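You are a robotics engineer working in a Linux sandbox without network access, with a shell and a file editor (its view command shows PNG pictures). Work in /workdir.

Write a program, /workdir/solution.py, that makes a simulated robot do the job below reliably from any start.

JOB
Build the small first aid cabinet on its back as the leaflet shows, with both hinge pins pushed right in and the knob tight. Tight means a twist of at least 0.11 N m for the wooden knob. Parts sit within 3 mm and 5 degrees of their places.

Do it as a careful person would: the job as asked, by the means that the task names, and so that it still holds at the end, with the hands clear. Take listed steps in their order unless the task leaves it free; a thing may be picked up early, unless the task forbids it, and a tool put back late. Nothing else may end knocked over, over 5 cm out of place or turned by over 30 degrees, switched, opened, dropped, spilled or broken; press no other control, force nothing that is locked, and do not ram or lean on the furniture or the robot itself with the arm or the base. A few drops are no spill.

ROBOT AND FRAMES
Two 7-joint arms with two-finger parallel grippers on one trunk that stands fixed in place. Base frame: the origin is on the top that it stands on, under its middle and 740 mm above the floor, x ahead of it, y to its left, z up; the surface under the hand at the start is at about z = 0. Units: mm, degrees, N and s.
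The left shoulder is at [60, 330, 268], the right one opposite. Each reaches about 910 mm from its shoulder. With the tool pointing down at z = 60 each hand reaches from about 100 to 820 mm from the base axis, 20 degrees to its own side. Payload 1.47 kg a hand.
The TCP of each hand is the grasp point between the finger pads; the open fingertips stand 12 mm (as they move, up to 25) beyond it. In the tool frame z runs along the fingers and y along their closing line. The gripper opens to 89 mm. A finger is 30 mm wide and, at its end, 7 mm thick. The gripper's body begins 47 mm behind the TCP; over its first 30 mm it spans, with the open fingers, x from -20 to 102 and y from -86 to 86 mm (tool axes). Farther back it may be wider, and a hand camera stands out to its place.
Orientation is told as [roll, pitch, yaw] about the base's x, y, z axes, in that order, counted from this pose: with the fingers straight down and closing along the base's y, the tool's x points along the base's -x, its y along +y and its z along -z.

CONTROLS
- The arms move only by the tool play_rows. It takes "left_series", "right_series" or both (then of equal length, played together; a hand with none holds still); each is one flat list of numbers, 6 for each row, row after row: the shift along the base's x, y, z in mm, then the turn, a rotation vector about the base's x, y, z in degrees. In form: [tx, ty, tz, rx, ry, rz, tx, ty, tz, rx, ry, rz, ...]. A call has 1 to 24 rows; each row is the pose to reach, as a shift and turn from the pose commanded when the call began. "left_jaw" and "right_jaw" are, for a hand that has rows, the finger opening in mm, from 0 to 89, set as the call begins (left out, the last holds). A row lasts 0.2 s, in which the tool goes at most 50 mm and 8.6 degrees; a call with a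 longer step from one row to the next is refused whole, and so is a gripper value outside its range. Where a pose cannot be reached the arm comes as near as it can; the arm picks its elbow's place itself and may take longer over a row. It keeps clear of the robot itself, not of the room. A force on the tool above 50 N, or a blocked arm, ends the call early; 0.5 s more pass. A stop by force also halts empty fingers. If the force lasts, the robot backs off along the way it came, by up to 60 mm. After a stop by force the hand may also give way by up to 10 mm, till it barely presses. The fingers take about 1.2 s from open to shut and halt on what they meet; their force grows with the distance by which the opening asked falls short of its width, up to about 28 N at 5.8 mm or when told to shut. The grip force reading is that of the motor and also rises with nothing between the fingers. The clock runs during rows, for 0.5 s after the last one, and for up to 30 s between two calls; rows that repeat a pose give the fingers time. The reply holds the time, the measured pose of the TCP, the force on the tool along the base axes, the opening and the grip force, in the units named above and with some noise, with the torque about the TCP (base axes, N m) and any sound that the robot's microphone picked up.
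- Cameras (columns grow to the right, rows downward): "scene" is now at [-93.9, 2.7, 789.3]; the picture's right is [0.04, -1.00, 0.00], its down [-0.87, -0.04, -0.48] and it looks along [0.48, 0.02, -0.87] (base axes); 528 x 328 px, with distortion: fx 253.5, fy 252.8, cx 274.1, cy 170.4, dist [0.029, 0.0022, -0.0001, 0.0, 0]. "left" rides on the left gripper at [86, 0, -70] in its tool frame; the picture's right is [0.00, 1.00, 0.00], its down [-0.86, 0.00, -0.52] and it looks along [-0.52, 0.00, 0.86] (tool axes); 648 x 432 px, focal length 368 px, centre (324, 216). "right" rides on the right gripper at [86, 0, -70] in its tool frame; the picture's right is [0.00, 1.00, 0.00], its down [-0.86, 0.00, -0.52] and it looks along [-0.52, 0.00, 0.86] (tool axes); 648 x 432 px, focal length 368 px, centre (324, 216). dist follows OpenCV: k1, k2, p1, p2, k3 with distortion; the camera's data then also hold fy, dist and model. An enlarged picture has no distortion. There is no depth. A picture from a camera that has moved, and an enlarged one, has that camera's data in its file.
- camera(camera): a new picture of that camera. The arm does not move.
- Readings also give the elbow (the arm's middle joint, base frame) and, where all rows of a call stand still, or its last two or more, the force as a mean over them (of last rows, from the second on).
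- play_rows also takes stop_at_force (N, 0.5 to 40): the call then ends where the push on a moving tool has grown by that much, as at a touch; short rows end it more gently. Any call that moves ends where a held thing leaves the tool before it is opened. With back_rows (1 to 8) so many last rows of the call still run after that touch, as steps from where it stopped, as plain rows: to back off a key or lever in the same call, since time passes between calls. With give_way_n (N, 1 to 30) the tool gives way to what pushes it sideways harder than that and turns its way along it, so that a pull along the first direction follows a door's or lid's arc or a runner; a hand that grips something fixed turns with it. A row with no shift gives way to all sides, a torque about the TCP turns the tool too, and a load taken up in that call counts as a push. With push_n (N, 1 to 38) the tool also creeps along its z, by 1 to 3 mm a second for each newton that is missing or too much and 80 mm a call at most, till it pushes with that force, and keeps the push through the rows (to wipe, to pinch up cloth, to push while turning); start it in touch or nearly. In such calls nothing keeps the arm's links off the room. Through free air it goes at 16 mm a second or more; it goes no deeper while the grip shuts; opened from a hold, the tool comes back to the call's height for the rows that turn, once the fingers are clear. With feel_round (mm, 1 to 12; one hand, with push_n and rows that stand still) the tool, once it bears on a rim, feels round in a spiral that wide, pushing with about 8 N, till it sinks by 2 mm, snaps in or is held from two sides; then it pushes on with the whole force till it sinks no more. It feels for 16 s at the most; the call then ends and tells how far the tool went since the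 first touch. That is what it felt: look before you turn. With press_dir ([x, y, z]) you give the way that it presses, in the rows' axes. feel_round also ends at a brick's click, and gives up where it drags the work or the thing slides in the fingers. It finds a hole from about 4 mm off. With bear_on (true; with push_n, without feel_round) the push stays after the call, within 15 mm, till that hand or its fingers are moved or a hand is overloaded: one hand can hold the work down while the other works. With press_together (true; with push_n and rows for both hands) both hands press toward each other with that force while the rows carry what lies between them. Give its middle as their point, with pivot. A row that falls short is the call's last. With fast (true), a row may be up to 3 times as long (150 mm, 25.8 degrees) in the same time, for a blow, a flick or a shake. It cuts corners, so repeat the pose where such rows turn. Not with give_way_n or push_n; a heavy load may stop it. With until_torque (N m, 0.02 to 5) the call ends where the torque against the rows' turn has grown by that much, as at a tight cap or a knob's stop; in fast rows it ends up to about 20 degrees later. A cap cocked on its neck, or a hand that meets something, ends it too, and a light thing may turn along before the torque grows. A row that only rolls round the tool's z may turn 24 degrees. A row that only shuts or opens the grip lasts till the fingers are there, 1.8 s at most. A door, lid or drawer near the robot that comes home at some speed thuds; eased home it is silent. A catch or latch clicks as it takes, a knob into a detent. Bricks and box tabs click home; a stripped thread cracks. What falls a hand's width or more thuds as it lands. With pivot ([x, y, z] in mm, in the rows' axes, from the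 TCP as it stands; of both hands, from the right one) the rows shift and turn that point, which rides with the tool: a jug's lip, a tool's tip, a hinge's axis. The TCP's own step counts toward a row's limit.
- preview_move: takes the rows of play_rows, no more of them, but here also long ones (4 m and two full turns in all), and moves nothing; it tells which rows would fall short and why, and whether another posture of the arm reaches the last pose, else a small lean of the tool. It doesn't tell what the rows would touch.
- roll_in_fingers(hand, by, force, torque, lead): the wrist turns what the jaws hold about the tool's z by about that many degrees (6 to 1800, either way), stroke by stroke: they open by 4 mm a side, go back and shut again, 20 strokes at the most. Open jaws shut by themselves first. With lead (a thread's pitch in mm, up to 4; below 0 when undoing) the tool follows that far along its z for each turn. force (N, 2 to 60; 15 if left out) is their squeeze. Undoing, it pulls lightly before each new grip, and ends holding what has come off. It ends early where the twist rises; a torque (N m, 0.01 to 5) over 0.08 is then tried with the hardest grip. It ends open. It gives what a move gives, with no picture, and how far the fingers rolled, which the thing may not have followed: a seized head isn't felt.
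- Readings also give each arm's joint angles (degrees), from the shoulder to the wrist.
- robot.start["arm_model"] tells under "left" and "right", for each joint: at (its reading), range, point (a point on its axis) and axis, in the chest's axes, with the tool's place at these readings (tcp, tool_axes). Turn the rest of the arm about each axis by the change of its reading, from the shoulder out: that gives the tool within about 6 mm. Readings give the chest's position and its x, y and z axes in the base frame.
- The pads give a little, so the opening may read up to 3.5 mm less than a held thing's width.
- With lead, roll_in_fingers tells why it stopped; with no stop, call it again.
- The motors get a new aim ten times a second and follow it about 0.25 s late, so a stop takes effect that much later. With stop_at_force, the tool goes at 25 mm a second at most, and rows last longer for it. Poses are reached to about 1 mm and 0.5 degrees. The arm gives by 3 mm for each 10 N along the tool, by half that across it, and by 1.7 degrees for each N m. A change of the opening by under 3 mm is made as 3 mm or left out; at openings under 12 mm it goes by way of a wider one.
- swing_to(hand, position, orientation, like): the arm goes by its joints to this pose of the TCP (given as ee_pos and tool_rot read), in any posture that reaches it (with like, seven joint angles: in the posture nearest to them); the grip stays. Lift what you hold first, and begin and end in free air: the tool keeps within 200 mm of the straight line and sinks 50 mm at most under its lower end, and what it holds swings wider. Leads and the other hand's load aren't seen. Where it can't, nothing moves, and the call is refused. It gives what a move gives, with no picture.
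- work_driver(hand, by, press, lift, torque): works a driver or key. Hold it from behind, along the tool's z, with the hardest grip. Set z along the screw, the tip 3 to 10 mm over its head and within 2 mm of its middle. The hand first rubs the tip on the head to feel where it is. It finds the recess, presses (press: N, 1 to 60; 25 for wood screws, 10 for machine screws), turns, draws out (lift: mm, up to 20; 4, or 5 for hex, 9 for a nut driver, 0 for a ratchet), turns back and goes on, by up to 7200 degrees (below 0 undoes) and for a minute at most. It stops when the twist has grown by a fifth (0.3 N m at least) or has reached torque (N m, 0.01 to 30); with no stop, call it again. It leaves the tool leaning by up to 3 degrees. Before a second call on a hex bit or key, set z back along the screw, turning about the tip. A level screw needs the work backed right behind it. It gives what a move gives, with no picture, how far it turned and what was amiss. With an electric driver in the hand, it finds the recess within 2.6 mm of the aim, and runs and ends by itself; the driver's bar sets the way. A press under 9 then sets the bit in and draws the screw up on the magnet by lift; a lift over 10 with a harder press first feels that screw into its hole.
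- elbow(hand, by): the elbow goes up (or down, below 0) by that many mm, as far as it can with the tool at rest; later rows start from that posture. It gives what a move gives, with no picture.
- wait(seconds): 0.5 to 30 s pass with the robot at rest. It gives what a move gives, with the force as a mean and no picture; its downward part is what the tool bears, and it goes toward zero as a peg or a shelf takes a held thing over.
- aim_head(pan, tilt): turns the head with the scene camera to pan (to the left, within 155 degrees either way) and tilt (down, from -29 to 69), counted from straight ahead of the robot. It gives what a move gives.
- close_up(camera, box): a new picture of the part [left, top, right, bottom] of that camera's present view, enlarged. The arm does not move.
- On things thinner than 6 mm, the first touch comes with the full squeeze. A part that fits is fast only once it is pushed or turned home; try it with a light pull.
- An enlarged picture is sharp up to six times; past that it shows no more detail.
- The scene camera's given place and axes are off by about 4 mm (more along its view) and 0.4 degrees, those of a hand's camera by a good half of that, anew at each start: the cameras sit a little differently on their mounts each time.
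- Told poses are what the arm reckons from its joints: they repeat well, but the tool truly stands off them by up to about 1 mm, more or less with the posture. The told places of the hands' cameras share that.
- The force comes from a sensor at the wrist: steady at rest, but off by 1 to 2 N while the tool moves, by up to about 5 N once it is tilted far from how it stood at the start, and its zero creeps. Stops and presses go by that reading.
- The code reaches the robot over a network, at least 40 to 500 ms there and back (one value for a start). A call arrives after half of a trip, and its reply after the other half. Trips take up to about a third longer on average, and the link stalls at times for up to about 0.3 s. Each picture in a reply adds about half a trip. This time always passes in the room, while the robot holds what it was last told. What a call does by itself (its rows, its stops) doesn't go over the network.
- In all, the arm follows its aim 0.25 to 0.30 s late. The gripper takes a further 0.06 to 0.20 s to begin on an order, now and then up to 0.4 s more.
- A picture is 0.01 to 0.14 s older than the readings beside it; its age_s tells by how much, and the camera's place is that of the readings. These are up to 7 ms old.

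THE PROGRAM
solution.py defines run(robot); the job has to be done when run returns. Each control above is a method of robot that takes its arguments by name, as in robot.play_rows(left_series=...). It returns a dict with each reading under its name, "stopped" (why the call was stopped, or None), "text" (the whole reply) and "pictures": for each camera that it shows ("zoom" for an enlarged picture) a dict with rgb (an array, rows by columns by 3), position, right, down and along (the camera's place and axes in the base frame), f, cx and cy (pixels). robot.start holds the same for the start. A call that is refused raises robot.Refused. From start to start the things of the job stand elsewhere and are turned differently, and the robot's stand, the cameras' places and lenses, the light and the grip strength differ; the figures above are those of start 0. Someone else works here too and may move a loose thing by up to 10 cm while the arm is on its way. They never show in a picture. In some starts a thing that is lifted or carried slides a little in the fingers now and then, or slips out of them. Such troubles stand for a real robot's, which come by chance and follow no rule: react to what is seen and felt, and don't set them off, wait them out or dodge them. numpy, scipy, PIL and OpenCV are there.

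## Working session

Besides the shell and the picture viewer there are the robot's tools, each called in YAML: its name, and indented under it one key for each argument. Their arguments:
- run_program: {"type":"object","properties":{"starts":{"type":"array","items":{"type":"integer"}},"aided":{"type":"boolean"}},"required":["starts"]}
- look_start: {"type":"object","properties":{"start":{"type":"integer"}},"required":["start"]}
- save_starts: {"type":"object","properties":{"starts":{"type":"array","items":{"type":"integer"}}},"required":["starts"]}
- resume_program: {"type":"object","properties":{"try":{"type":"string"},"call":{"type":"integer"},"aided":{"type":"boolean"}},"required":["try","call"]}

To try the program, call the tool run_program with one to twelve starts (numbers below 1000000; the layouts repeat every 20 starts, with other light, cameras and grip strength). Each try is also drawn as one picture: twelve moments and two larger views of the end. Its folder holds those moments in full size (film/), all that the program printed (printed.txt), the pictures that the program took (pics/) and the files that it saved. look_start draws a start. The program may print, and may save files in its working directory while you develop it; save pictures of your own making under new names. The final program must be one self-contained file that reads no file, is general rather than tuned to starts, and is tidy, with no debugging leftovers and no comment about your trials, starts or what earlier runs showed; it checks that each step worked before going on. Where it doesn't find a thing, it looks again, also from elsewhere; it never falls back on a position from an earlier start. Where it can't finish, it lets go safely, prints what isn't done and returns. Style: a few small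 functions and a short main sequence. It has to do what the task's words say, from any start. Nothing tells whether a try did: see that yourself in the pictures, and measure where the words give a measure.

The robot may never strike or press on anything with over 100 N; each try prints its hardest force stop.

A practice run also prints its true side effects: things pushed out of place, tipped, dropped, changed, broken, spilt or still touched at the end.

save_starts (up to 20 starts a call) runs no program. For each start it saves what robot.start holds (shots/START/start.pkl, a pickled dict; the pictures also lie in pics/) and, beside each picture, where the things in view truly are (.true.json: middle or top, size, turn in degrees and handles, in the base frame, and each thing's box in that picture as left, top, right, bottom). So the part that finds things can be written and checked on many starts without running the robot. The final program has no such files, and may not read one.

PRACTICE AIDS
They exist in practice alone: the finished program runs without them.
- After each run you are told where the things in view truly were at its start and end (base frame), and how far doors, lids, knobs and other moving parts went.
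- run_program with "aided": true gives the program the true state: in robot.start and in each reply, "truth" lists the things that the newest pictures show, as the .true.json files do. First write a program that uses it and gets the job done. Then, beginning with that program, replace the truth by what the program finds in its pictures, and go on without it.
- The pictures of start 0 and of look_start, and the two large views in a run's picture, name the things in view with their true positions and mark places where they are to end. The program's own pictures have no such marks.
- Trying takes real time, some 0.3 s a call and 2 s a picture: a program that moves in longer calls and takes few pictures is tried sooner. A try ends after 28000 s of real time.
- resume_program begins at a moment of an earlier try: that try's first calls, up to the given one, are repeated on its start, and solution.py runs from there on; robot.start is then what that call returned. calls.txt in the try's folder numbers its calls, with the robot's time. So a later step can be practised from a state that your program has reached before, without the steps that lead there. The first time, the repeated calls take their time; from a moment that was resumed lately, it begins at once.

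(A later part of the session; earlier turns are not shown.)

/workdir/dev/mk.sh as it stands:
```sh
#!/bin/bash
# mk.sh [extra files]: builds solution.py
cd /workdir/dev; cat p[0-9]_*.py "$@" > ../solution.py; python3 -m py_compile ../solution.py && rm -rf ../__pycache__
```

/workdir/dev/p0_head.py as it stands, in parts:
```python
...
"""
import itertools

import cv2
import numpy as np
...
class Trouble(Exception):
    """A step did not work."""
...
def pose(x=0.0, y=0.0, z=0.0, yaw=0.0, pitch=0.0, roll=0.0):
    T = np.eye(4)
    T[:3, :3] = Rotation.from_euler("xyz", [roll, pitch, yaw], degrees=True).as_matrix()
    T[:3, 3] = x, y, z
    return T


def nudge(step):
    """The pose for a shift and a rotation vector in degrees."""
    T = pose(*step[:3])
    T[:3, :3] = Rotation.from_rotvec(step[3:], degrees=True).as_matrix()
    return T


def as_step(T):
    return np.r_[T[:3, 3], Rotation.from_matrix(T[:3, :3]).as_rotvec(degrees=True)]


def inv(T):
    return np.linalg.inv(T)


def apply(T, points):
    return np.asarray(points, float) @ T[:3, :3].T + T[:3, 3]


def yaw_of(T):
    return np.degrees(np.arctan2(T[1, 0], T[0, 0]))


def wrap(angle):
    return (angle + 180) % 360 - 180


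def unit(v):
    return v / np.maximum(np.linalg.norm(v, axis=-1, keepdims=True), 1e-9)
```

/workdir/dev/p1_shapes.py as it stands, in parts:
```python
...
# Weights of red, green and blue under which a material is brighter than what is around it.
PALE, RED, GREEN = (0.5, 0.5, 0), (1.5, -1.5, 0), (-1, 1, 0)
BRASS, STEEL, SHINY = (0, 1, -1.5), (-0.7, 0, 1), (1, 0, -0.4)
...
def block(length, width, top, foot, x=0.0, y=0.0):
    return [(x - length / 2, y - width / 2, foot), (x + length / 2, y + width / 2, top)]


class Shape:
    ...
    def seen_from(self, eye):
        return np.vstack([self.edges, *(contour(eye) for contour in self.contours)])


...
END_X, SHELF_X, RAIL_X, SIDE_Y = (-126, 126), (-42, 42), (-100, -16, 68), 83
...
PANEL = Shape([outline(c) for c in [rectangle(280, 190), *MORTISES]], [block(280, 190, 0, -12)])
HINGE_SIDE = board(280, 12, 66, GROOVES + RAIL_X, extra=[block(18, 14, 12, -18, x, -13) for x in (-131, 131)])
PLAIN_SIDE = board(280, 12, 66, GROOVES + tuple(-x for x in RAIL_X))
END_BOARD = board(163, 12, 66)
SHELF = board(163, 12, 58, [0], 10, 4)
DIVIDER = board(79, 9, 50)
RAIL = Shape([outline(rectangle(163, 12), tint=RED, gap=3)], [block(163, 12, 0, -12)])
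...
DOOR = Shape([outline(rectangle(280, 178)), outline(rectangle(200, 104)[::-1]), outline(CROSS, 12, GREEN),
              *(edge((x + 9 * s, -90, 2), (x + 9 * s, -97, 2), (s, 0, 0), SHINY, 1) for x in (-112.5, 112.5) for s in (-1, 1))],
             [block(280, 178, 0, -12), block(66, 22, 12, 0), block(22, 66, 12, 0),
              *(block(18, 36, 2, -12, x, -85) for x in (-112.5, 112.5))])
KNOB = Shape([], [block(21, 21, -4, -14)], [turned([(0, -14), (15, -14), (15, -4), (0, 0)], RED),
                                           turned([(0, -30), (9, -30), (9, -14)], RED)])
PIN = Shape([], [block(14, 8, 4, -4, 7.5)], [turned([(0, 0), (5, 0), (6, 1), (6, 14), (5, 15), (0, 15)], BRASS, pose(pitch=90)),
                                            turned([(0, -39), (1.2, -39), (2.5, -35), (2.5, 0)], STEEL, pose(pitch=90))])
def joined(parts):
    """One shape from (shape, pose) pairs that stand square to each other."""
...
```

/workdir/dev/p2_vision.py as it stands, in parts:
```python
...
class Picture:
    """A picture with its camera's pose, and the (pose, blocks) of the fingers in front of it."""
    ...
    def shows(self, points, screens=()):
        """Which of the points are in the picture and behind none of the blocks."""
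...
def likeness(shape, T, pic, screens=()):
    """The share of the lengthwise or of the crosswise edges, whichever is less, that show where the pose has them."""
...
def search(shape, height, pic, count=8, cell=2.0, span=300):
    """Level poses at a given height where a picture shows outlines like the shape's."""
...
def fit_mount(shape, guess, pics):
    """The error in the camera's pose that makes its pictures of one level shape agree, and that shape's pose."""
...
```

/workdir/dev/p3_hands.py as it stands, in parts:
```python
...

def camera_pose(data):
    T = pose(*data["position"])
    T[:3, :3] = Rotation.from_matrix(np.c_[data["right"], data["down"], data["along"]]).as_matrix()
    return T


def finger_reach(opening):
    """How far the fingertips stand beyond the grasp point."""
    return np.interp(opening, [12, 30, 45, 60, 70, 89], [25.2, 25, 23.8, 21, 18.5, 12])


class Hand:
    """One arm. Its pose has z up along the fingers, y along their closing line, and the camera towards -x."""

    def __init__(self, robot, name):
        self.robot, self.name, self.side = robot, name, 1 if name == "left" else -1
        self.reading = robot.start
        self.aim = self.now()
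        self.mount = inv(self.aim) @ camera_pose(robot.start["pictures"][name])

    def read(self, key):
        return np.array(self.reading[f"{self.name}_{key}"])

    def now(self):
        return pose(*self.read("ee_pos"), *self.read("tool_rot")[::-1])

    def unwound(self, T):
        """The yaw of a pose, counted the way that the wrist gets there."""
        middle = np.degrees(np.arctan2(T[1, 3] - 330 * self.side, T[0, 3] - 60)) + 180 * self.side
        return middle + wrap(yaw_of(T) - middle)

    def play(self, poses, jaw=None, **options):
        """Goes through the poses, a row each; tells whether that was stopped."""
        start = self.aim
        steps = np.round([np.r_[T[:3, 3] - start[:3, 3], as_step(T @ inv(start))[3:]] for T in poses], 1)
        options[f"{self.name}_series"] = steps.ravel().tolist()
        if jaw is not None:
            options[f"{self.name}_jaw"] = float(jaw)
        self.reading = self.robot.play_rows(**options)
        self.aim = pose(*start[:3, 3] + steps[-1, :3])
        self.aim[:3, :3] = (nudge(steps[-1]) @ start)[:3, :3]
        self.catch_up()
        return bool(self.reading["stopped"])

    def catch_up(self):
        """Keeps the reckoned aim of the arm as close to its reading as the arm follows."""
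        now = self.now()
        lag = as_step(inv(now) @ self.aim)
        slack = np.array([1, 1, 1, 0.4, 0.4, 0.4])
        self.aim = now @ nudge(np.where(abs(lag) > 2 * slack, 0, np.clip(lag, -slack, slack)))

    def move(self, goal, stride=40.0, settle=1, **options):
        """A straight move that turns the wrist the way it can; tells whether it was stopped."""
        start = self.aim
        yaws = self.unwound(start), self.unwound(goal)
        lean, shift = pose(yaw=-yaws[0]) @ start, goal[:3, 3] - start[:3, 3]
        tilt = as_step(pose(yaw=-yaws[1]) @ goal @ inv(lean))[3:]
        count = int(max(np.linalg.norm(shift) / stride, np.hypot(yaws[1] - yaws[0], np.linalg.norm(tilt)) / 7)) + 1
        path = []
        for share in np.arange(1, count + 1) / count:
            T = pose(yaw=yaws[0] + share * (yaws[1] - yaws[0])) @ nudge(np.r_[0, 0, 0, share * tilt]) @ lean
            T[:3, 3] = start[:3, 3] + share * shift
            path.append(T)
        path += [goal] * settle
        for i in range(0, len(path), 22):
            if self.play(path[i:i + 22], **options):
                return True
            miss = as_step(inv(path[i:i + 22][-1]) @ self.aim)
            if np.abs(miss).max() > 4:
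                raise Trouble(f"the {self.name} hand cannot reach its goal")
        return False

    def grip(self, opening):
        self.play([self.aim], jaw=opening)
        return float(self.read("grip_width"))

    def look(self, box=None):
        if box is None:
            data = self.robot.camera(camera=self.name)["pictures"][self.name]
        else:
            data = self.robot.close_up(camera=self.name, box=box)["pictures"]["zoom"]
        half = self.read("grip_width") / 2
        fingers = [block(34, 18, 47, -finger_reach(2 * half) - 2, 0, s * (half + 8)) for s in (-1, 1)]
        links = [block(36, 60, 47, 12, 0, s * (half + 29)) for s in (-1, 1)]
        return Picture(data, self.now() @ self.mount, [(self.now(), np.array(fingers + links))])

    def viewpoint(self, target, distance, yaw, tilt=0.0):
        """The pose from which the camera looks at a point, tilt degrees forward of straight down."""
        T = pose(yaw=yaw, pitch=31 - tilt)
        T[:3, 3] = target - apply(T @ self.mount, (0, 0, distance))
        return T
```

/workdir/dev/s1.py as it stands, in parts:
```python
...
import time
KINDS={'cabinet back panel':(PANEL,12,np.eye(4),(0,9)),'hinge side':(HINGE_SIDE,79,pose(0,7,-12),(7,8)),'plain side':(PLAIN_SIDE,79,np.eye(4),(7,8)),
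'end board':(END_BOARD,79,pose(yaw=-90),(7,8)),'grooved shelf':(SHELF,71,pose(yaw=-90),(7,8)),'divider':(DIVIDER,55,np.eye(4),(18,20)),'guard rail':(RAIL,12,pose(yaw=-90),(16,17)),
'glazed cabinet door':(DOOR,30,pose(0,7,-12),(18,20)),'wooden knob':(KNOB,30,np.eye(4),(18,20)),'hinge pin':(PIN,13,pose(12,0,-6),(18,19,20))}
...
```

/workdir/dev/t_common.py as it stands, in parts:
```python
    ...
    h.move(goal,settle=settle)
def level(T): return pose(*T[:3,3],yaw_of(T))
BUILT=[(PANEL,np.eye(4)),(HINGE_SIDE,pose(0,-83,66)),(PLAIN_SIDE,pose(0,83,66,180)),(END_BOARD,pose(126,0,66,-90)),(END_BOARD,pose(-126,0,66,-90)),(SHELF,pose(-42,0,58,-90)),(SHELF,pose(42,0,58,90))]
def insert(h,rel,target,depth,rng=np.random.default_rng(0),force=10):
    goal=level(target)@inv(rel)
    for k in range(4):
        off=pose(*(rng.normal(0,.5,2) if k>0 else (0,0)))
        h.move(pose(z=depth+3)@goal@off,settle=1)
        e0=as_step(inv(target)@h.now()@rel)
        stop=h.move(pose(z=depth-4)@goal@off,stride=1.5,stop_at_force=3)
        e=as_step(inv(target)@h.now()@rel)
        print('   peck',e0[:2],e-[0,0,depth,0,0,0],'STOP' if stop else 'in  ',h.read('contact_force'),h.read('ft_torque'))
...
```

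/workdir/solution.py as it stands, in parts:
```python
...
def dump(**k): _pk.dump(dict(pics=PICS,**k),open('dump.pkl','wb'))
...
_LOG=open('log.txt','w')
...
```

```bash
cd /workdir; for r in 015 016; do echo == $r; cut -c1-900 runs/${r}_start0/printed.txt | grep -v "^left\|^chest\|^head" | tail -40; done; ls runs/016_start0; tail -5 runs/016_start0/calls.txt | cut -c1-300
```

```text
== 015
KNOB [ 586.02 -291.49   30.02   -0.      0.   -150.  ] 0.7692307692307693
down 677.5 [ 585.7 -291.6   38.7   -0.2    0.  -149.8] F [-0.6  0.1 -0.4] M [-0.02 -0.07  0.01] 49.5 0.1  []
shut 679.0 [ 585.8 -291.7   38.7   -0.2    0.  -149.8] F [-0.5 -0.1 -0.5] M [-0.01 -0.07  0.01] 29.7 28.0  []
[-0.3  -0.04 -8.68  0.2   0.   -0.2 ]
on 689.4 [ 458.5   38.6  134.7    0.    -0.1 -151.5] F [-0.5  0.5 -0.2] M [-0.06 -0.11 -0.01] 29.7 28.2 stopped in row 12 (right hand): the force on the tool change []
[ 0.17  0.75  6.02 -0.   -0.1  -0.1 ]
     true glazed cabinet door [381.0, 41.0, 90.0] -91.0 0
     true wooden knob [459.0, 39.0, 111.0] -123.0 0
t: 753.9
right_ee_pos: [457.7, 38.0, 132.4]
right_tool_rot: [-0.3, -0.1, 58.7]
right_contact_force: [-0.3, 0.1, -0.4]
right_mean force: [-0.33, 0.04, -0.4]
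right_ft_torque: [-0.03, -0.03, 0.0]
right_grip_width: 44.6
right_finger_force: 0.1
right_joint angles: [47.6, 19.4, -5.3, 108.4, 2.0, 52.1, 162.8]
right_elbow: [162.0, -225.1, 527.1]
fingers rolled: 1050.0
strokes: 7
[   1.67    1.08    3.72   -0.24    0.36 -149.9 ]
     true cabinet back panel [388.0, 40.0, 6.0] -91.0 0
     true glazed cabinet door [380.0, 40.0, 90.0] -92.0 0
     true wooden knob [458.0, 38.0, 108.0] -96.0 0
t: 817.5
right_ee_pos: [458.9, 37.7, 129.4]
right_tool_rot: [0.6, 0.7, 68.8]
right_contact_force: [-0.4, 0.0, -0.5]
right_mean force: [-0.36, 0.0, -0.39]
right_ft_torque: [-0.02, -0.04, 0.02]
right_grip_width: 44.6
right_finger_force: 0.0
right_joint angles: [45.9, 20.4, -3.7, 107.2, 1.8, 53.3, 152.6]
right_elbow: [167.9, -224.2, 523.9]
fingers rolled: 890.0
strokes: 6
[   0.9     1.93    0.73    1.12   -0.42 -139.8 ]
     true cabinet back panel [388.0, 40.0, 6.0] -91.0 0
     true glazed cabinet door [381.0, 40.0, 90.0] -92.0 0
     true wooden knob [458.0, 37.0, 106.0] 93.0 0
== 016
['t: 695.5', 'right_ee_pos: [536.6, -163.5, 128.4]', 'right_tool_rot: [0.0, 0.0, -150.5]', 'right_contact_force: [-0.4, 0.1, -0.4]', 'right_mean force: [-0.42, 0.02, -0.4]', 'right_ft_torque: [-0.03, -0.05, 0.01]', 'right_grip_width: 0.0', 'right_finger_force: 15.0', 'right_joint angles: [15.4, 13.5, 4.1, 117.4, -1.2, 49.2, -9.4]', 'right_elbow: [174.0, -295.0, 540.8]', 'chest position: [0.0, -0.0, 268.0]', 'chest axes: [[1.0, 0.0, 0.0], [0.0, 1.0, 0.0], [0.0, 0.0, 1.0]]', 'head pan, tilt: [2.3, 61.0]', 'fingers rolled: 0.0', 'strokes: 0', 'stopped: the jaws are shut, and hold nothing']
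{'stopped': 'the jaws are shut, and hold nothing', 't': 695.5, 'chest position': [0.0, -0.0, 268.0], 'chest axes': [[1.0, 0.0, 0.0], [0.0, 1.0, 0.0], [0.0, 0.0, 1.0]], 'head pan, tilt': [2.3, 61.0], 'fingers rolled': 0.0, 'strokes': 0, 'pictures': {}}
     true cabinet back panel [387.0, 40.0, 6.0] -91.0 0
     true glazed cabinet door [381.0, 40.0, 90.0] -91.0 0
     true hinge pin [294.0, 170.0, 84.0] 89.0 10
     true wooden knob [567.0, -235.0, 15.0] -116.0 0
     true door rest [360.0, -245.0, 9.0] 0.0 0
grip 696.4 [ 536.6 -163.6  128.4    0.     0.  -150.5] F [-0.4  0.  -0.4] M [-0.01 -0.04  0.01] 0.0 14.2  []
twist 698.7 [ 536.4 -163.   128.3   -0.1    0.  -158.4] F [-0.5 -0.1 -0.3] M [ 0.   -0.05  0.01] 0.0 14.2  []
rce: 14.2
right_joint angles: [16.2, 13.5, 3.3, 117.4, -0.9, 49.2, -1.7]
right_elbow: [174.2, -294.0, 540.9]
right joints allow a turn about the tool's z of: [180.0, -180.0]
twist 701.0 [ 536.5 -163.7  128.1   -0.1    0.  -166.5] F [-0.5  0.  -0.5] M [-0.02 -0.06  0.01] 0.0 13.9  []
orce: 13.9
right_joint angles: [16.9, 13.4, 2.4, 117.5, -0.6, 49.1, 6.2]
right_elbow: [172.9, -292.9, 540.9]
right joints allow a turn about the tool's z of: [170.0, -190.0]
['t: 705.4', 'right_ee_pos: [536.5, -163.6, 128.1]', 'right_tool_rot: [-0.1, 0.0, -166.5]', 'right_contact_force: [-0.4, -0.1, -0.6]', 'right_mean force: [-0.46, -0.03, -0.49]', 'right_ft_torque: [0.0, -0.05, 0.01]', 'right_grip_width: 0.0', 'right_finger_force: 19.4', 'right_joint angles: [16.9, 13.4, 2.4, 117.5, -0.6, 49.1, 6.2]', 'right_elbow: [172.9, -292.9, 540.9]', 'chest position: [0.0, -0.0, 268.0]', 'chest axes: [[1.0, 0.0, 0.0], [0.0, 1.0, 0.0], [0.0, 0.0, 1.0]]', 'head pan, tilt: [2.3, 61.0]', 'fingers rolled: 0.0', 'strokes: 0', 'stopped: the jaws are shut, and hold nothing']
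{'stopped': 'the jaws are shut, and hold nothing', 't': 705.4, 'chest position': [0.0, -0.0, 268.0], 'chest axes': [[1.0, 0.0, 0.0], [0.0, 1.0, 0.0], [0.0, 0.0, 1.0]], 'head pan, tilt': [2.3, 61.0], 'fingers rolled': 0.0, 'strokes': 0, 'pictures': {}}
     true cabinet back panel [387.0, 40.0, 6.0] -91.0 0
     true glazed cabinet door [381.0, 40.0, 90.0] -91.0 0
     true hinge pin [294.0, 170.0, 84.0] 89.0 10
     true wooden knob [567.0, -235.0, 15.0] -116.0 0
     true door rest [360.0, -245.0, 9.0] 0.0 0
     true cabinet back panel [387.0, 40.0, 6.0] -91.0 0
     true glazed cabinet door [381.0, 40.0, 90.0] -91.0 0
     true hinge pin [294.0, 170.0, 84.0] 89.0 10
     true hinge pin [289.0, -86.0, 84.0] -91.0 1
     true wooden knob [567.0, -235.0, 15.0] -116.0 0
     true red knob [305.0, 565.0, 16.0] -90.0 0
calls.txt
film
film.png
log.txt
pics
printed.txt
solution.py
510 707.8 s play_rows
511 710.3 s play_rows
512 711.5 s play_rows
513 711.6 s camera
514 711.8 s camera
```

```bash
cd /workdir/dev; python3 - <<'E'
s=open('p0_head.py').read()
s=s.replace("import itertools\n","import itertools\nfrom dataclasses import dataclass\n")
s=s.replace('''def unit(v):''','''def level(T):
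    return pose(*T[:3, 3], yaw_of(T))


def distance(T, point):
    """How far a pose is from a point, seen from above."""
    return np.linalg.norm(T[:2, 3] - point[:2])


def unit(v):''')
open('p0_head.py','w').write(s)

s=open('p1_shapes.py').read()
s=s.replace("(1.5, -1.5, 0), (-1, 1, 0)","(1.5, -1.5, 0), (-0.5, 1, 0)")
s=s.replace("[block(280, 178, 0, -12), block(66, 22, 12, 0), block(22, 66, 12, 0),","[*(block(280, 37, 0, -12, 0, y) for y in (-70.5, 70.5)), *(block(40, 178, 0, -12, x) for x in (-120, 120)),\n              block(66, 22, 12, 0), block(22, 66, 12, 0),")
open('p1_shapes.py','w').write(s)

s=open('p3_hands.py').read()
a=s.index('class Hand:')
s=s[:a]+'''class Hand:
    """One arm. Its pose has z up along the fingers, y along their closing line, and the camera towards -x."""

    def __init__(self, robot, name):
        self.robot, self.name, self.side = robot, name, 1 if name == "left" else -1
        self.shoulder = np.array([60, 330 * self.side])
        self.reading = robot.start
        self.aim = self.now()
        self.mount = inv(self.aim) @ camera_pose(robot.start["pictures"][name])
        self.part = self.held = self.taken_at = None  # what it holds, how, and from where

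    def read(self, key):
        return np.array(self.reading[f"{self.name}_{key}"])

    def now(self):
        return pose(*self.read("ee_pos"), *self.read("tool_rot")[::-1])

    def outward(self, T):
        """The direction from the shoulder to a pose."""
        return np.degrees(np.arctan2(*(T[:2, 3] - self.shoulder)[::-1]))

    def twist(self, T):
        """How far the wrist is from the middle of its range at a pose."""
        return wrap(yaw_of(T) - self.outward(T) - 180)

    def line(self, start, goal, stride, turn):
        """Poses on the straight way to a goal, with the wrist turning within its range."""
        first, last = (self.outward(T) + 180 + self.twist(T) for T in (start, goal))
        lean, shift = pose(yaw=-first) @ start, goal[:3, 3] - start[:3, 3]
        tilt = as_step(pose(yaw=-last) @ goal @ inv(lean))[3:]
        count = int(max(np.linalg.norm(shift) / stride, np.hypot(last - first, np.linalg.norm(tilt)) / turn)) + 1
        path = []
        for share in np.arange(1, count + 1) / count:
            T = pose(yaw=first + share * (last - first)) @ nudge(np.r_[0, 0, 0, share * tilt]) @ lean
            T[:3, 3] = start[:3, 3] + share * shift
            path.append(T)
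        return path

    def route(self, goal):
        """The corners of a way up, over everything on the table, and down to a goal."""
        corners = [self.aim.copy(), goal.copy()]
        for T in corners:
            T[2, 3] = max(T[2, 3], TRAVEL_HEIGHT)
        return [*corners, goal]

    def rows(self, poses):
        return np.round([np.r_[T[:3, 3] - self.aim[:3, 3], as_step(T @ inv(self.aim))[3:]] for T in poses], 1)

    def reaches(self, goal, *further):
        corners = [self.aim, *self.route(goal), *further]
        path = [T for a, b in zip(corners, corners[1:]) for T in self.line(a, b, 200, 60)]
        try:
            return "short" not in self.robot.preview_move(**{f"{self.name}_series": self.rows(path).ravel().tolist()})["text"]
        except self.robot.Refused:
            return False

    def play(self, poses, jaw=None, **options):
        """Goes through the poses, a row each; tells whether that was stopped."""
        start, rows = self.aim, self.rows(poses)
        options[f"{self.name}_series"] = rows.ravel().tolist()
        if jaw is not None:
            options[f"{self.name}_jaw"] = float(jaw)
        self.reading = self.robot.play_rows(**options)
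        self.aim = pose(*start[:3, 3] + rows[-1, :3])
        self.aim[:3, :3] = (nudge(rows[-1]) @ start)[:3, :3]
        self.catch_up()
        if self.part and self.read("grip_width") < self.part.width - 4:
            name, self.part = self.part.name, None
            raise Trouble(f"the {name} slipped out of the fingers")
        return bool(self.reading["stopped"])

    def catch_up(self):
        """Keeps the reckoned aim of the arm as close to its reading as the arm follows."""
        now = self.now()
        lag = as_step(inv(now) @ self.aim)
        slack = np.array([1, 1, 1, 0.4, 0.4, 0.4])
        self.aim = now @ nudge(np.where(abs(lag) > 2 * slack, 0, np.clip(lag, -slack, slack)))

    def move(self, goal, stride=40.0, settle=2, touch=None):
        """A straight move. With touch (N) it ends where it meets something, and tells whether it did."""
        path = self.line(self.aim, goal, stride, 7) + [goal] * settle
        for i in range(0, len(path), 22):
            rows = path[i:i + 22]
            if self.play(rows, **{"stop_at_force": touch} if touch else {}):
                if touch:
                    return True
                raise Trouble(f"the {self.name} hand was stopped: {self.reading['stopped']}")
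            if np.abs(as_step(inv(rows[-1]) @ self.aim)).max() > 4 and rows[-1] is goal:
                raise Trouble(f"the {self.name} hand cannot reach its goal")
        return False

    def travel(self, goal):
        for T in self.route(goal):
            if np.abs(as_step(inv(T) @ self.aim)).max() > 2 or T is goal:
                self.move(T, settle=2 * (T is goal))

    def park(self):
        self.travel(pose(330, 440 * self.side, 300, 90 * self.side))

    def grip(self, opening):
        self.play([self.aim], jaw=opening)
        return float(self.read("grip_width"))

    def let_go(self, rise=60):
        part, self.part = self.part, None
        self.grip(part.width + 8)
        self.move(pose(z=rise) @ self.aim, stride=20)

    def look(self):
        half = self.read("grip_width") / 2
        fingers = [block(34, 18, 47, -finger_reach(2 * half) - 2, 0, s * (half + 8)) for s in (-1, 1)]
        links = [block(36, 60, 47, 12, 0, s * (half + 29)) for s in (-1, 1)]
        data = self.robot.camera(camera=self.name)["pictures"][self.name]
        return Picture(data, self.now() @ self.mount, [(self.now(), np.array(fingers + links))])

    def viewpoint(self, target, away, yaw, tilt=10.0):
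        """The pose from which the camera looks at a point, tilt degrees forward of straight down."""
        T = pose(yaw=yaw * self.side, pitch=31 - tilt)
        T[:3, 3] = target - apply(T @ self.mount, (0, 0, away))
        return T
'''
s=s.replace('''def camera_pose(data):''','''TRAVEL_HEIGHT = 190


def camera_pose(data):''')
open('p3_hands.py','w').write(s)
E
cat > p4_job.py <<'E'


# ---------------------------------------------------------------- finding things

@dataclass
class Part:
    name: str
    shape: Shape
    area: tuple            # where the search begins, at the height of the waiting part's origin
    sure: float            # the likeness that counts as found
    width: float           # between the fingers
    grasp: tuple           # the grasp point's x and z from the origin, along the hand's axes
    depth: float           # how far it goes into its place
    alike: tuple = (0,)    # turns that leave it the same


LOOSE, FREE_IN_HAND = (4, 4, 0.3, 0.1, 0.05, 2), (3, 0.3, 3, 0.1, 2, 0.2)
LOOKOUTS = [(0, 0, 90), (0, 0, 180), (0, -110, 90), (0, 110, 90), (110, 0, 180), (-80, 0, 135),
            (80, -160, 135), (80, 160, 135), (0, -220, 180), (0, 220, 180)]


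def sightings(hand, shape, area, sure, skip=0):
    """Yields the poses at which the shape shows, from one lookout after the other."""
    points = shape.seen_from(np.array([0, 0, 400.0]))[:, :3]
    away = min(280 + np.ptp(points[:, 0]), 420)
    for x, y, yaw in np.roll(LOOKOUTS, -skip, axis=0):
        view = hand.viewpoint(np.add(area, (x, y, 0)), away, yaw)
        if hand.reaches(view):
            hand.travel(view)
            pic = hand.look()
            fits = [max((fit(shape, guess @ pose(yaw=turn), pic, LOOSE) for turn in (0, 180)), key=lambda f: f[1])
                    for guess in search(shape, area[2], pic)]
            yield [level(T) for T, like in sorted(fits, key=lambda f: -f[1])
                   if like > sure and pic.shows(apply(T, points)).mean() > 0.8]


def find(hand, cabinet, part, count, skip):
    """The pose of a loose part; of several, the one farthest from the cabinet."""
    hand.grip(89)
    found = []
    for poses in sightings(hand, part.shape, part.area, part.sure, skip):
        for T in poses:
            if not cabinet.covers(T[:3, 3]) and all(distance(T, other[:3, 3]) > 10 for other in found):
                found.append(T)
        if len(found) >= count:
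            break
    if not found:
        raise Trouble(f"no {part.name} is to be seen")
    return max(found[:count], key=lambda T: abs(apply(inv(cabinet.pose), T[:3, 3])[1]))


class Cabinet:
    """What is built so far, and the pose of its back panel."""

    def __init__(self):
        self.parts, self.pose = [(PANEL, np.eye(4))], pose(350, 0, 12, -90)

    def covers(self, points):
        x, y, _ = apply(inv(self.pose), points).T
        return np.any((abs(x) < 145) & (-108 < y) & (y < 100))

    def locate(self, hand):
        top = max(place[2, 3] for _, place in self.parts)
        shape = joined([(shape, pose(z=-top) @ place) for shape, place in self.parts])
        for poses in sightings(hand, shape, self.pose[:3, 3] + (0, 0, top), 0.5):
            if poses:
                turn = 180 * (abs(wrap(yaw_of(poses[0]) - yaw_of(self.pose))) > 90)
                self.pose = poses[0] @ pose(z=-top, yaw=turn)
                return
        raise Trouble("the cabinet is not to be seen")

    def refit(self, hand, pic):
        """Brings the pose up to date from a close picture; tells whether that shows the cabinet."""
        load = [(hand.now() @ hand.held, hand.part.shape.blocks)] if hand.part else []
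        T, like = fit(joined(self.parts), self.pose, pic, (3, 3, 0.2, 0.05, 0.05, 1), load)
        if like > 0.3:
            self.pose = T
        return like > 0.3


def calibrate(hand, cabinet):
    """Learns how the camera sits on the hand from pictures of the bare back panel."""
    cabinet.locate(hand)
    pics = []
    for x, y, away, yaw, tilt in [(-60, 0, 340, 45, 5), (70, 30, 300, 45, 25), (0, 60, 280, 130, 15),
                                  (-70, 0, 300, 180, 25), (70, -20, 330, 180, 10), (0, -50, 300, 240, 20)]:
        hand.move(hand.viewpoint(apply(cabinet.pose, (x * hand.side, y, 0)), away, yaw, tilt))
        pics.append(hand.look())
    error, cabinet.pose = fit_mount(PANEL, cabinet.pose, pics)
    if min(likeness(PANEL, cabinet.pose, pic) for pic in pics) < 0.6:
        raise Trouble("the pictures of the back panel disagree")
    hand.mount = hand.mount @ error


# ---------------------------------------------------------------- taking things

HAND_OUTLINE = [(x, y, 0) for x in (-20, 20) for y in (-65, 0, 65)] + [(-102, y, 0) for y in (-45, 0, 45)]


def grasp_at(part, turn):
    return pose(yaw=turn) @ pose(part.grasp[0], 0, part.grasp[1])


def board_grasp(hand, cabinet, part, T, place):
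    """The way round to take and to place a part that turns the wrist least."""
    ways = [(grasp_at(part, turn), place @ pose(yaw=same)) for turn in (0, 180) for same in part.alike]
    return min(ways, key=lambda way: max(abs(hand.twist(U @ way[0])) for U in (T, cabinet.pose @ way[1])))


def take(hand, part, T, grasp):
    """Goes down on a part after a last look, and grips it."""
    hand.travel(pose(z=60) @ T @ grasp)
    hand.grip(part.width + 14)
    T, like = fit(part.shape, T, hand.look(), LOOSE)
    if like < 0.6:
        raise Trouble(f"the {part.name} is not where it was seen")
    goal = level(T) @ grasp
    for _ in range(2):
        hand.move(goal, stride=5, touch=6)
        if hand.now()[2, 3] < goal[2, 3] + 2:
            break
    else:
        raise Trouble(f"the fingers met something beside the {part.name}")
    width = hand.grip(0)
    held = inv(hand.now()) @ T
    T, like = fit(part.shape, hand.now() @ centred(held), hand.look(), (2, 0.3, 0.1, 0.1, 0.05, 0.2))
    if abs(width - part.width) > 2 or like < 0.5:
        hand.grip(part.width + 14)
        raise Trouble(f"the fingers missed the {part.name}")
    hand.part, hand.held, hand.taken_at = part, centred(inv(hand.now()) @ T), hand.now()
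    hand.move(pose(z=35) @ hand.aim, stride=10, settle=0)


def centred(held):
    """A pose in the hand, as the closed fingers square it."""
    turn = 180 * round(yaw_of(held) / 180)
    return pose(held[0, 3], 0, held[2, 3], turn, -np.degrees(np.arcsin(held[2, 0])))


def put_back(hand):
    """Sets what the hand holds down where it came from, and rises."""
    if hand.part:
        hand.move(pose(z=70) @ hand.aim, stride=5, touch=15)
        hand.travel(pose(z=45) @ hand.taken_at)
        hand.move(hand.taken_at, stride=4, touch=5)
        hand.let_go()


# ---------------------------------------------------------------- putting things in

PECKS = [(0, 0), (0, 0), (0.7, 0), (-0.7, 0), (0, 0.7), (0, -0.7), (1, 1), (-1, -1), (1, -1), (-1, 1)]


def line_up(hand, cabinet, approach):
    """Carries the load to a pose in the cabinet's frame, and looks at both from there."""
    for _ in range(2):
        hand.travel(cabinet.pose @ approach @ inv(hand.held))
        pic = hand.look()
        if cabinet.refit(hand, pic):
            T, like = fit(hand.part.shape, hand.now() @ hand.held, pic, FREE_IN_HAND)
            return
        cabinet.locate(hand)
    raise Trouble("the cabinet does not show from close by")


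def offset(hand, target):
    """Where the load is, along the axes of its target."""
    return (inv(target) @ hand.now() @ hand.held)[:3, 3]


def insert(hand, cabinet, place):
    """Lets a board or rail down into its slots, feeling for them, and presses it home."""
    part = hand.part
    line_up(hand, cabinet, pose(z=part.depth + 30) @ place)
    target = level(cabinet.pose @ place)
    for x, y in PECKS:
        hand.move(target @ pose(x, y, part.depth + 3) @ inv(hand.held), stride=5, touch=4)
        hand.move(target @ pose(x, y, part.depth - 4) @ inv(hand.held), stride=1.5, settle=1, touch=3)
        if offset(hand, target)[2] < part.depth - 2.5:
            break
    else:
        raise Trouble(f"the {part.name} does not enter its slots")
    for _ in range(3):
        hand.move(target @ pose(x, y, -4) @ inv(hand.held), stride=5, touch=10)
        if offset(hand, target)[2] < 1:
            return
    raise Trouble(f"the {part.name} sticks")


def check(hand, cabinet, part, place):
    """Lets go, and looks whether the part sits in its place."""
    hand.let_go()
    pic = hand.look()
    cabinet.parts.append((part.shape, place))
    cabinet.refit(hand, pic)
    T, like = fit(part.shape, cabinet.pose @ place, pic, (1.5, 1.5, 1, 0.05, 0.3, 0.5),
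                  [(cabinet.pose, joined(cabinet.parts).blocks)], reach=2)


def fit_board(hands, cabinet, part, place, T):
    hand = hands[0]
    grasp, place = board_grasp(hand, cabinet, part, T, place)
    take(hand, part, T, grasp)
    insert(hand, cabinet, place)
    check(hand, cabinet, part, place)


def drag_clear(hand, cabinet, T):
    """Draws a rail out into the open with the shut fingertips on its top; tells whether this hand can."""
    along = np.clip(apply(inv(cabinet.pose), T[:3, 3])[0], -100, 100)
    for x, turn in itertools.product((0, -60, 60, -120, 120), (90, -90, 60, -60, 120, -120, 0, 180)):
        start = T @ pose(z=finger_reach(0), yaw=turn)
        end = pose(*apply(cabinet.pose, (along + x, -190, 0))[:2], start[2, 3], yaw_of(start))
        body = np.multiply(HAND_OUTLINE, (1, 0.7, 1))
        if not cabinet.covers(apply(start, body)) and abs(hand.twist(start)) < 160 and hand.reaches(start, end):
            break
    else:
        return False
    hand.travel(pose(z=70) @ start)
    hand.grip(0)
    T, like = fit(RAIL, T, hand.look(), LOOSE)
    if like < 0.6:
        raise Trouble("the rail is not where it was seen")
    hand.move(level(T) @ pose(z=finger_reach(0) - 3, yaw=turn), stride=5, touch=3)
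    end[2, 3] = hand.aim[2, 3]
    hand.play(hand.line(hand.aim, end, 12, 7), push_n=5)
    hand.move(pose(z=40) @ hand.aim)
    return True


def fit_rail(hands, cabinet, part, place, T):
    """Takes the rail with whichever hand gets at it; where none does, it is dragged clear first."""
    for hand, other in (hands, hands[::-1]):
        grasps = sorted((grasp_at(part, turn) for turn in (0, 180)), key=lambda grasp: abs(hand.twist(T @ grasp)))
        for grasp in grasps:
            if not cabinet.covers(apply(T @ grasp, HAND_OUTLINE)):
                other.park()
                if hand.reaches(T @ grasp):
                    take(hand, part, T, grasp)
                    place = min((place, place @ pose(yaw=180)), key=lambda P: abs(hand.twist(cabinet.pose @ P @ grasp)))
                    insert(hand, cabinet, place)
                    return check(hand, cabinet, part, place)
    for hand, other in (hands, hands[::-1]):
        other.park()
        if drag_clear(hand, cabinet, T):
            break
    raise Trouble("the rail lies where no hand can grip it")


def fit_door(hands, cabinet, part, place, T):
    """Brings the knuckles in between the side's with the door ajar, then lays it flat."""
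    hand = hands[0]
    take(hand, part, T, board_grasp(hand, cabinet, part, T, place)[0])

    def hinged(angle, x, lift):
        return level(cabinet.pose) @ pose(x, -97, 72) @ pose(roll=angle) @ pose(0, 97, 6 + lift) @ inv(hand.held)

    line_up(hand, cabinet, pose(z=50) @ place)
    for x in (0, 0, 0.8, -0.8, 1.6, -1.6):
        hand.move(hinged(14, x, 16), stride=10)
        free = hand.read("ft_torque")
        stopped = hand.move(hinged(14, x, 7), stride=1, touch=2.5)
        if not stopped and np.linalg.norm(hand.read("ft_torque") - free) < 0.1:
            break
    else:
        raise Trouble("the door's knuckles do not pass the side's")
    hand.move(hinged(14, x, 1), stride=2, touch=3)
    hand.play([hinged(angle, x, 1) for angle in (12, 10, 8, 6, 4, 2, 0, 0)])
    hand.move(hinged(0, x, -3), stride=1, touch=4)
    if offset(hand, cabinet.pose @ place)[2] > 1.5:
        raise Trouble("the door does not lie flat")
    check(hand, cabinet, part, place)


def fit_pin(hands, cabinet, part, place, T):
    """Pushes a pin through the knuckles in short strokes, watching that the cabinet stays put."""
    hand = hands[0]
    lean = np.clip((215 - distance(T, hand.shoulder)) / 6, 0, 12) * np.sign(wrap(yaw_of(T) - hand.outward(T)))
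    take(hand, part, T, pose(roll=lean) @ grasp_at(part, 0))
    line_up(hand, cabinet, place @ pose(48))
    for y, z in PECKS:
        out = 42
        hand.move(level(cabinet.pose @ place) @ pose(out, y, z) @ inv(hand.held), stride=4, touch=8)
        while out > 0.5:
            hand.move(level(cabinet.pose @ place) @ pose(max(out - 15, -1.5), y, z) @ inv(hand.held), stride=2, touch=5)
            cabinet.refit(hand, hand.look())
            before, out = out, offset(hand, cabinet.pose @ place)[0]
            if out > max(before - 1, 0.5):
                break
        else:
            return check(hand, cabinet, part, place)
    hand.move(level(cabinet.pose @ place) @ pose(48) @ inv(hand.held), stride=4, touch=8)
    raise Trouble("the pin does not go in")


def fit_knob(hands, cabinet, part, place, T):
    """Sets the knob on the door's stud and turns it till it is tight."""
    hand = hands[0]
    take(hand, part, pose(*T[:3, 3], 90), grasp_at(part, 0))
    place = place @ pose(yaw=100)
    line_up(hand, cabinet, pose(z=30) @ place)
    target = level(cabinet.pose @ place)
    for x, y in PECKS:
        hand.move(target @ pose(x, y, 15) @ inv(hand.held), stride=5, touch=4)
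        hand.move(target @ pose(x, y, 0) @ inv(hand.held), stride=2, touch=3)
        if offset(hand, target)[2] < part.depth + 1:
            break
    else:
        raise Trouble("the knob does not go onto its stud")
    hand.part = None
    for _ in range(6):
        hand.reading = hand.robot.roll_in_fingers(hand=hand.name, by=1800, force=15, torque=0.16, lead=1.0)
        hand.aim = hand.now()
        if hand.reading["stopped"]:
            break
        hand.move(target @ pose(z=offset(hand, target)[2]) @ inv(hand.held))
    hand.part = part
    check(hand, cabinet, part, place)


# ---------------------------------------------------------------- the job

STAND = 330, 290
HINGE_PART = Part("hinge side", HINGE_SIDE, (*STAND, 79), 0.88, 12, (0, 2), 11)
PLAIN_PART = Part("plain side", PLAIN_SIDE, (*STAND, 79), 0.88, 12, (0, 2), 11)
END_PART = Part("end board", END_BOARD, (*STAND, 79), 0.8, 12, (-12, 2), 66, (0, 180))
SHELF_PART = Part("shelf", SHELF, (*STAND, 71), 0.8, 12, (-12, 2), 66)
DIVIDER_PART = Part("divider", DIVIDER, (320, -470, 55), 0.68, 9, (0, 2), 58, (0, 180))
RAIL_PART = Part("rail", RAIL, (190, -20, 12), 0.8, 12, (-12, 14.5), 12, (0, 180))
DOOR_PART = Part("door", DOOR, (360, -280, 30), 0.75, 66, (0, 19), 12)
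PIN_PART = Part("hinge pin", PIN, (240, -450, 13), 0.68, 12, (18, 20), 39)
KNOB_PART = Part("knob", KNOB, (480, -420, 30), 0.78, 30, (0, 9), 6)

# In the leaflet's order: the hand that looks for the part, how it goes in, the part, and its place.
STEPS = [("left", fit_board, HINGE_PART, pose(0, -SIDE_Y, 66)),
         ("left", fit_board, PLAIN_PART, pose(0, SIDE_Y, 66, 180)),
         *(("left", fit_board, END_PART, pose(x, 0, 66, 90)) for x in END_X[::-1]),
         *(("left", fit_board, SHELF_PART, pose(x, 0, 58, 90 * np.sign(x))) for x in SHELF_X),
         ("right", fit_board, DIVIDER_PART, pose(0, 0, 50)),
         *(("right", fit_rail, RAIL_PART, pose(x, 0, 66, 90)) for x in RAIL_X),
         ("right", fit_door, DOOR_PART, pose(0, 0, 78)),
         ("right", fit_pin, PIN_PART, pose(140, -97, 72)),
         ("right", fit_pin, PIN_PART, pose(-140, -97, 72, 180)),
         ("right", fit_knob, KNOB_PART, pose(0, 70.5, 108))]


def persist(hands, action, attempts=5):
    """Tries an action again, with empty hands, as long as it meets trouble."""
    for attempt in range(attempts):
        try:
            hands[1].park()
            return action(attempt)
        except (Trouble, hands[0].robot.Refused) as trouble:
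            last = trouble
            for hand in hands:
                put_back(hand)
    raise Trouble(last)


def run(robot):
    left, right = Hand(robot, "left"), Hand(robot, "right")
    pairs = {"left": (left, right), "right": (right, left)}
    cabinet, to_do = Cabinet(), list(STEPS)
    try:
        for hands in ((right, left), (left, right)):
            persist(hands, lambda attempt: calibrate(hands[0], cabinet))
        while to_do:
            name, put_in, part, place = to_do[0]
            hands, count = pairs[name], sum(step[2] is part for step in to_do)
            persist(hands, lambda skip: put_in(hands, cabinet, part, place, find(hands[0], cabinet, part, count, skip)))
            del to_do[0]
    except (Trouble, robot.Refused) as trouble:
        print(f"Stopped: {trouble}. Not done: {', '.join(step[2].name for step in to_do)}.")
    right.park()
E
cat > devtools.py <<'E'

# ---- dev only
import pickle as _pk, functools as _ft, time as _time
np.set_printoptions(precision=2,suppress=True,linewidth=200)
PICS=[]; FITS=[]; _LOG=open('log.txt','w'); _T=[0]
def log(*a): print(f'{_T[0]:7.1f}',*a,file=_LOG); _LOG.flush()
def say(*a): log(*a); print(f'{_T[0]:.0f}',*a)
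def xyy(T): return np.r_[T[:3,3],Rotation.from_matrix(T[:3,:3]).as_euler('xyz',degrees=True)]
def from_xyy(v): return pose(*v[:3],v[5],v[4],v[3])
def _name(shape): return next((k for k,v in globals().items() if v is shape),'joined')
_look=Hand.look
def _lk(self,*a,**k):
    rb=self.robot; got={}
    class R:
        def camera(s,**k): got.update(rb.camera(**k)); return got
    self.robot=R()
    try: p=_look(self,*a,**k)
    finally: self.robot=rb
    t=got.get('truth'); t=t['things'] if isinstance(t,dict) else t
    PICS.append(dict(jpg=cv2.imencode('.png',p.rgb.astype(np.uint8))[1] if 0 else None,f=p.f,cx=p.centre[0]+.5,cy=p.centre[1]+.5,camera=p.camera.copy(),screens=p.screens,hand=self.name,tool=self.now(),t=self.reading['t'],truth=t,
        held=self.held if self.part else None,part=self.part and self.part.name))
    p.n=len(PICS)-1; log('PIC',p.n,self.name,xyy(self.now()))
    return p
Hand.look=_lk
_fit=fit
def fit(shape,guess,pic,spread,screens=(),reach=4.0):
    T,like=_fit(shape,guess,pic,spread,screens,reach)
    import sys; who=sys._getframe(1).f_code.co_name
    if who[0]!='<':
        log('  FIT',who,_name(shape),'pic',pic.n,'moved',as_step(inv(guess)@T),f'like {like:.2f}','->',xyy(T))
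        FITS.append(dict(who=who,shape=_name(shape),n=pic.n,guess=guess,T=T,like=like,spread=spread,screens=screens,reach=reach,built=len(_CAB[0].parts)))
    elif like>.55: log('     cand',_name(shape),pic.n,f'{like:.2f}',xyy(T)[[0,1,5]])
    return T,like
_play=Hand.play
def _pl(self,poses,jaw=None,**o):
    try: return _play(self,poses,jaw,**o)
    finally:
        _T[0]=self.reading['t']; _N[0]+=0
        extra=[l for l in self.reading['text'].split('\n') if l and not l.startswith(('left_','right_','chest','head ','t:','stopped','truth')) and 'joints allow' not in l]
        log(f"{self.name[0]} n={len(poses)}",'' if jaw is None else f'jaw={jaw}',o or '','goal',xyy(poses[-1]),'err',as_step(inv(poses[-1])@self.now()),'F',self.read('contact_force'),'M',self.read('ft_torque'),'w',self.read('grip_width'),'q7',self.read('joint angles')[6],(self.reading['stopped'] or '')[:150],*[e[:200] for e in extra])
Hand.play=_pl; _N=[0]; _CAB=[]
_ci=Cabinet.__init__
def _cin(self): _ci(self); _CAB.append(self)
Cabinet.__init__=_cin
def _tinit(self,*a): Exception.__init__(self,*a); say('TROUBLE',*a)
Trouble.__init__=_tinit
_reaches=Hand.reaches
def _rc(self,goal,*f):
    r=_reaches(self,goal,*f)
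    if not r: log('  no reach',self.name,xyy(goal))
    return r
Hand.reaches=_rc
def _traced(f):
    @_ft.wraps(f)
    def g(*a,**k):
        log('>>',f.__name__,*[x.name for x in a if isinstance(x,(Part,Hand))]); return f(*a,**k)
    return g
for _n in 'find calibrate take put_back line_up insert check drag_clear'.split(): globals()[_n]=_traced(globals()[_n])
_offset=offset
def offset(hand,target):
    r=_offset(hand,target); log('  offset',r); return r
_run=run
def run(robot):
    _roll=robot.roll_in_fingers
    class Proxy:
        def __getattr__(s,k): return getattr(robot,k)
        def roll_in_fingers(s,**k):
            r=_roll(**k); _T[0]=r['t']; log('ROLL',{a:b for a,b in r.items() if not a.startswith(('left','text','truth','chest','head','pictures'))}); return r
    try: _run(Proxy())
    finally: _pk.dump(dict(pics=PICS,fits=FITS,parts=[(_name(s),p) for s,p in _CAB[0].parts]),open('dump.pkl','wb')); print('end',_T[0],len(PICS),'pics')
E
./mk.sh devtools.py; ls ../runs/017_start9/pics | head -8; cat ../runs/017_start9/pics/$(ls ../runs/017_start9/pics | head -1) | head -c 600
```

```text
000_left.json
000_left.png
000_right.json
000_right.png
000_scene.json
000_scene.png
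007_left.json
007_left.png
{"position": [396.9, 369.1, 321.7], "right": [0.0015, 1.0, 0.0012], "down": [0.8554, -0.0019, 0.518], "along": [0.518, 0.0002, -0.8554], "f": 367.9, "cx": 324.0, "cy": 216.0, "age_s": 0.045}
```

run_program:
  starts: [0,9]
  aided: true

```text
start 0: the program ran to its end; ended at 592 s after 372 calls; force stops 0; side effects: none; picture: runs/018_start0/film.png
truly, at the start (base frame, mm): cabinet back panel middle [387.0, 39.0, 6.0], turned -91.0 degrees; hinge side middle [363.0, 278.0, 47.0], turned -169.0 degrees; plain side middle [372.0, 228.0, 41.0], turned -169.0 degrees; end board middle [331.0, 444.0, 46.0], turned -79.0 degrees; grooved shelf middle [348.0, 358.0, 42.0], turned -79.0 degrees; end board middle [339.0, 401.0, 46.0], turned -79.0 degrees; grooved shelf middle [356.0, 314.0, 42.0], turned -79.0 degrees; divider middle [341.0, -396.0, 30.0], turned 6.0 degrees; guard rail middle [178.0, 117.0, 6.0], turned -2.0 degrees; guard rail middle [135.0, -24.0, 6.0], turned -3.0 degrees; guard rail middle [265.0, 73.0, 6.0], turned -1.0 degrees; glazed cabinet door middle [360.0, -238.0, 30.0], turned 180.0 degrees; hinge pin middle [202.0, -409.0, 13.0], turned -84.0 degrees; hinge pin middle [247.0, -405.0, 13.0], turned -84.0 degrees; wooden knob middle [587.0, -291.0, 15.0], turned -122.0 degrees; board stand middle [352.0, 336.0, 15.0], turned -79.0 degrees
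truly, at the end (base frame, mm): cabinet back panel middle [387.0, 39.0, 6.0], turned -91.0 degrees; hinge side middle [298.0, 41.0, 46.0], turned -92.0 degrees; plain side middle [366.0, 227.0, 41.0], turned -169.0 degrees; end board middle [331.0, 445.0, 46.0], turned -79.0 degrees; grooved shelf middle [347.0, 358.0, 42.0], turned -79.0 degrees; end board middle [339.0, 401.0, 46.0], turned -79.0 degrees; grooved shelf middle [356.0, 315.0, 42.0], turned -79.0 degrees; divider middle [341.0, -396.0, 30.0], turned 6.0 degrees; guard rail middle [178.0, 117.0, 6.0], turned -2.0 degrees; guard rail middle [135.0, -24.0, 6.0], turned -3.0 degrees; guard rail middle [265.0, 73.0, 6.0], turned -1.0 degrees; glazed cabinet door middle [360.0, -238.0, 30.0], turned 180.0 degrees; hinge pin middle [202.0, -409.0, 13.0], turned -84.0 degrees; hinge pin middle [247.0, -405.0, 13.0], turned -84.0 degrees; wooden knob middle [587.0, -291.0, 15.0], turned -122.0 degrees; board stand middle [352.0, 336.0, 15.0], turned -79.0 degrees
183 TROUBLE the cabinet does not show from close by
276 TROUBLE the cabinet does not show from close by
374 TROUBLE the cabinet does not show from close by
475 TROUBLE the cabinet does not show from close by
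573 TROUBLE the cabinet does not show from close by
590 TROUBLE the cabinet does not show from close by
Stopped: the cabinet does not show from close by. Not done: plain side, end board, end board, shelf, shelf, divider, rail, rail, rail, door, hinge pin, hinge pin, knob.
end 591.5 84 pics

start 9: the program ran to its end; ended at 568 s after 373 calls; force stops 0; side effects: none; picture: runs/018_start9/film.png
truly, at the start (base frame, mm): cabinet back panel middle [367.0, 45.0, 6.0], turned -88.0 degrees; hinge side middle [339.0, 307.0, 47.0], turned 168.0 degrees; plain side middle [328.0, 257.0, 41.0], turned 168.0 degrees; end board middle [373.0, 472.0, 46.0], turned -102.0 degrees; grooved shelf middle [355.0, 386.0, 42.0], turned -102.0 degrees; end board middle [364.0, 429.0, 46.0], turned -102.0 degrees; grooved shelf middle [346.0, 343.0, 42.0], turned -102.0 degrees; divider middle [367.0, -418.0, 30.0], turned -13.0 degrees; guard rail middle [141.0, 31.0, 6.0], turned 10.0 degrees; guard rail middle [193.0, -109.0, 6.0], turned 2.0 degrees; guard rail middle [239.0, 28.0, 6.0], turned 4.0 degrees; glazed cabinet door middle [360.0, -238.0, 30.0], turned 180.0 degrees; wooden knob middle [496.0, -375.0, 15.0], turned -109.0 degrees; board stand middle [351.0, 365.0, 15.0], turned -102.0 degrees; leaflet middle [633.0, 37.0, 133.0], turned -90.0 degrees; short glazing bead middle [415.0, 560.0, 9.0], turned -90.0 degrees
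truly, at the end (base frame, mm): cabinet back panel middle [367.0, 45.0, 6.0], turned -88.0 degrees; hinge side middle [278.0, 42.0, 46.0], turned -88.0 degrees; plain side middle [327.0, 257.0, 41.0], turned 168.0 degrees; end board middle [373.0, 472.0, 46.0], turned -102.0 degrees; grooved shelf middle [355.0, 386.0, 42.0], turned -102.0 degrees; end board middle [364.0, 429.0, 46.0], turned -102.0 degrees; grooved shelf middle [346.0, 343.0, 42.0], turned -102.0 degrees; divider middle [367.0, -418.0, 30.0], turned -13.0 degrees; guard rail middle [141.0, 31.0, 6.0], turned 10.0 degrees; guard rail middle [193.0, -109.0, 6.0], turned 2.0 degrees; guard rail middle [239.0, 28.0, 6.0], turned 4.0 degrees; glazed cabinet door middle [360.0, -238.0, 30.0], turned 180.0 degrees; hinge pin middle [231.0, -387.0, 13.0], turned -103.0 degrees; hinge pin middle [274.0, -397.0, 13.0], turned -103.0 degrees; wooden knob middle [496.0, -375.0, 15.0], turned -109.0 degrees; board stand middle [351.0, 365.0, 15.0], turned -102.0 degrees
179 TROUBLE the cabinet does not show from close by
270 TROUBLE the cabinet does not show from close by
366 TROUBLE the cabinet does not show from close by
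460 TROUBLE the cabinet does not show from close by
551 TROUBLE the cabinet does not show from close by
566 TROUBLE the cabinet does not show from close by
Stopped: the cabinet does not show from close by. Not done: plain side, end board, end board, shelf, shelf, divider, rail, rail, rail, door, hinge pin, hinge pin, knob.
end 567.5 84 pics
```

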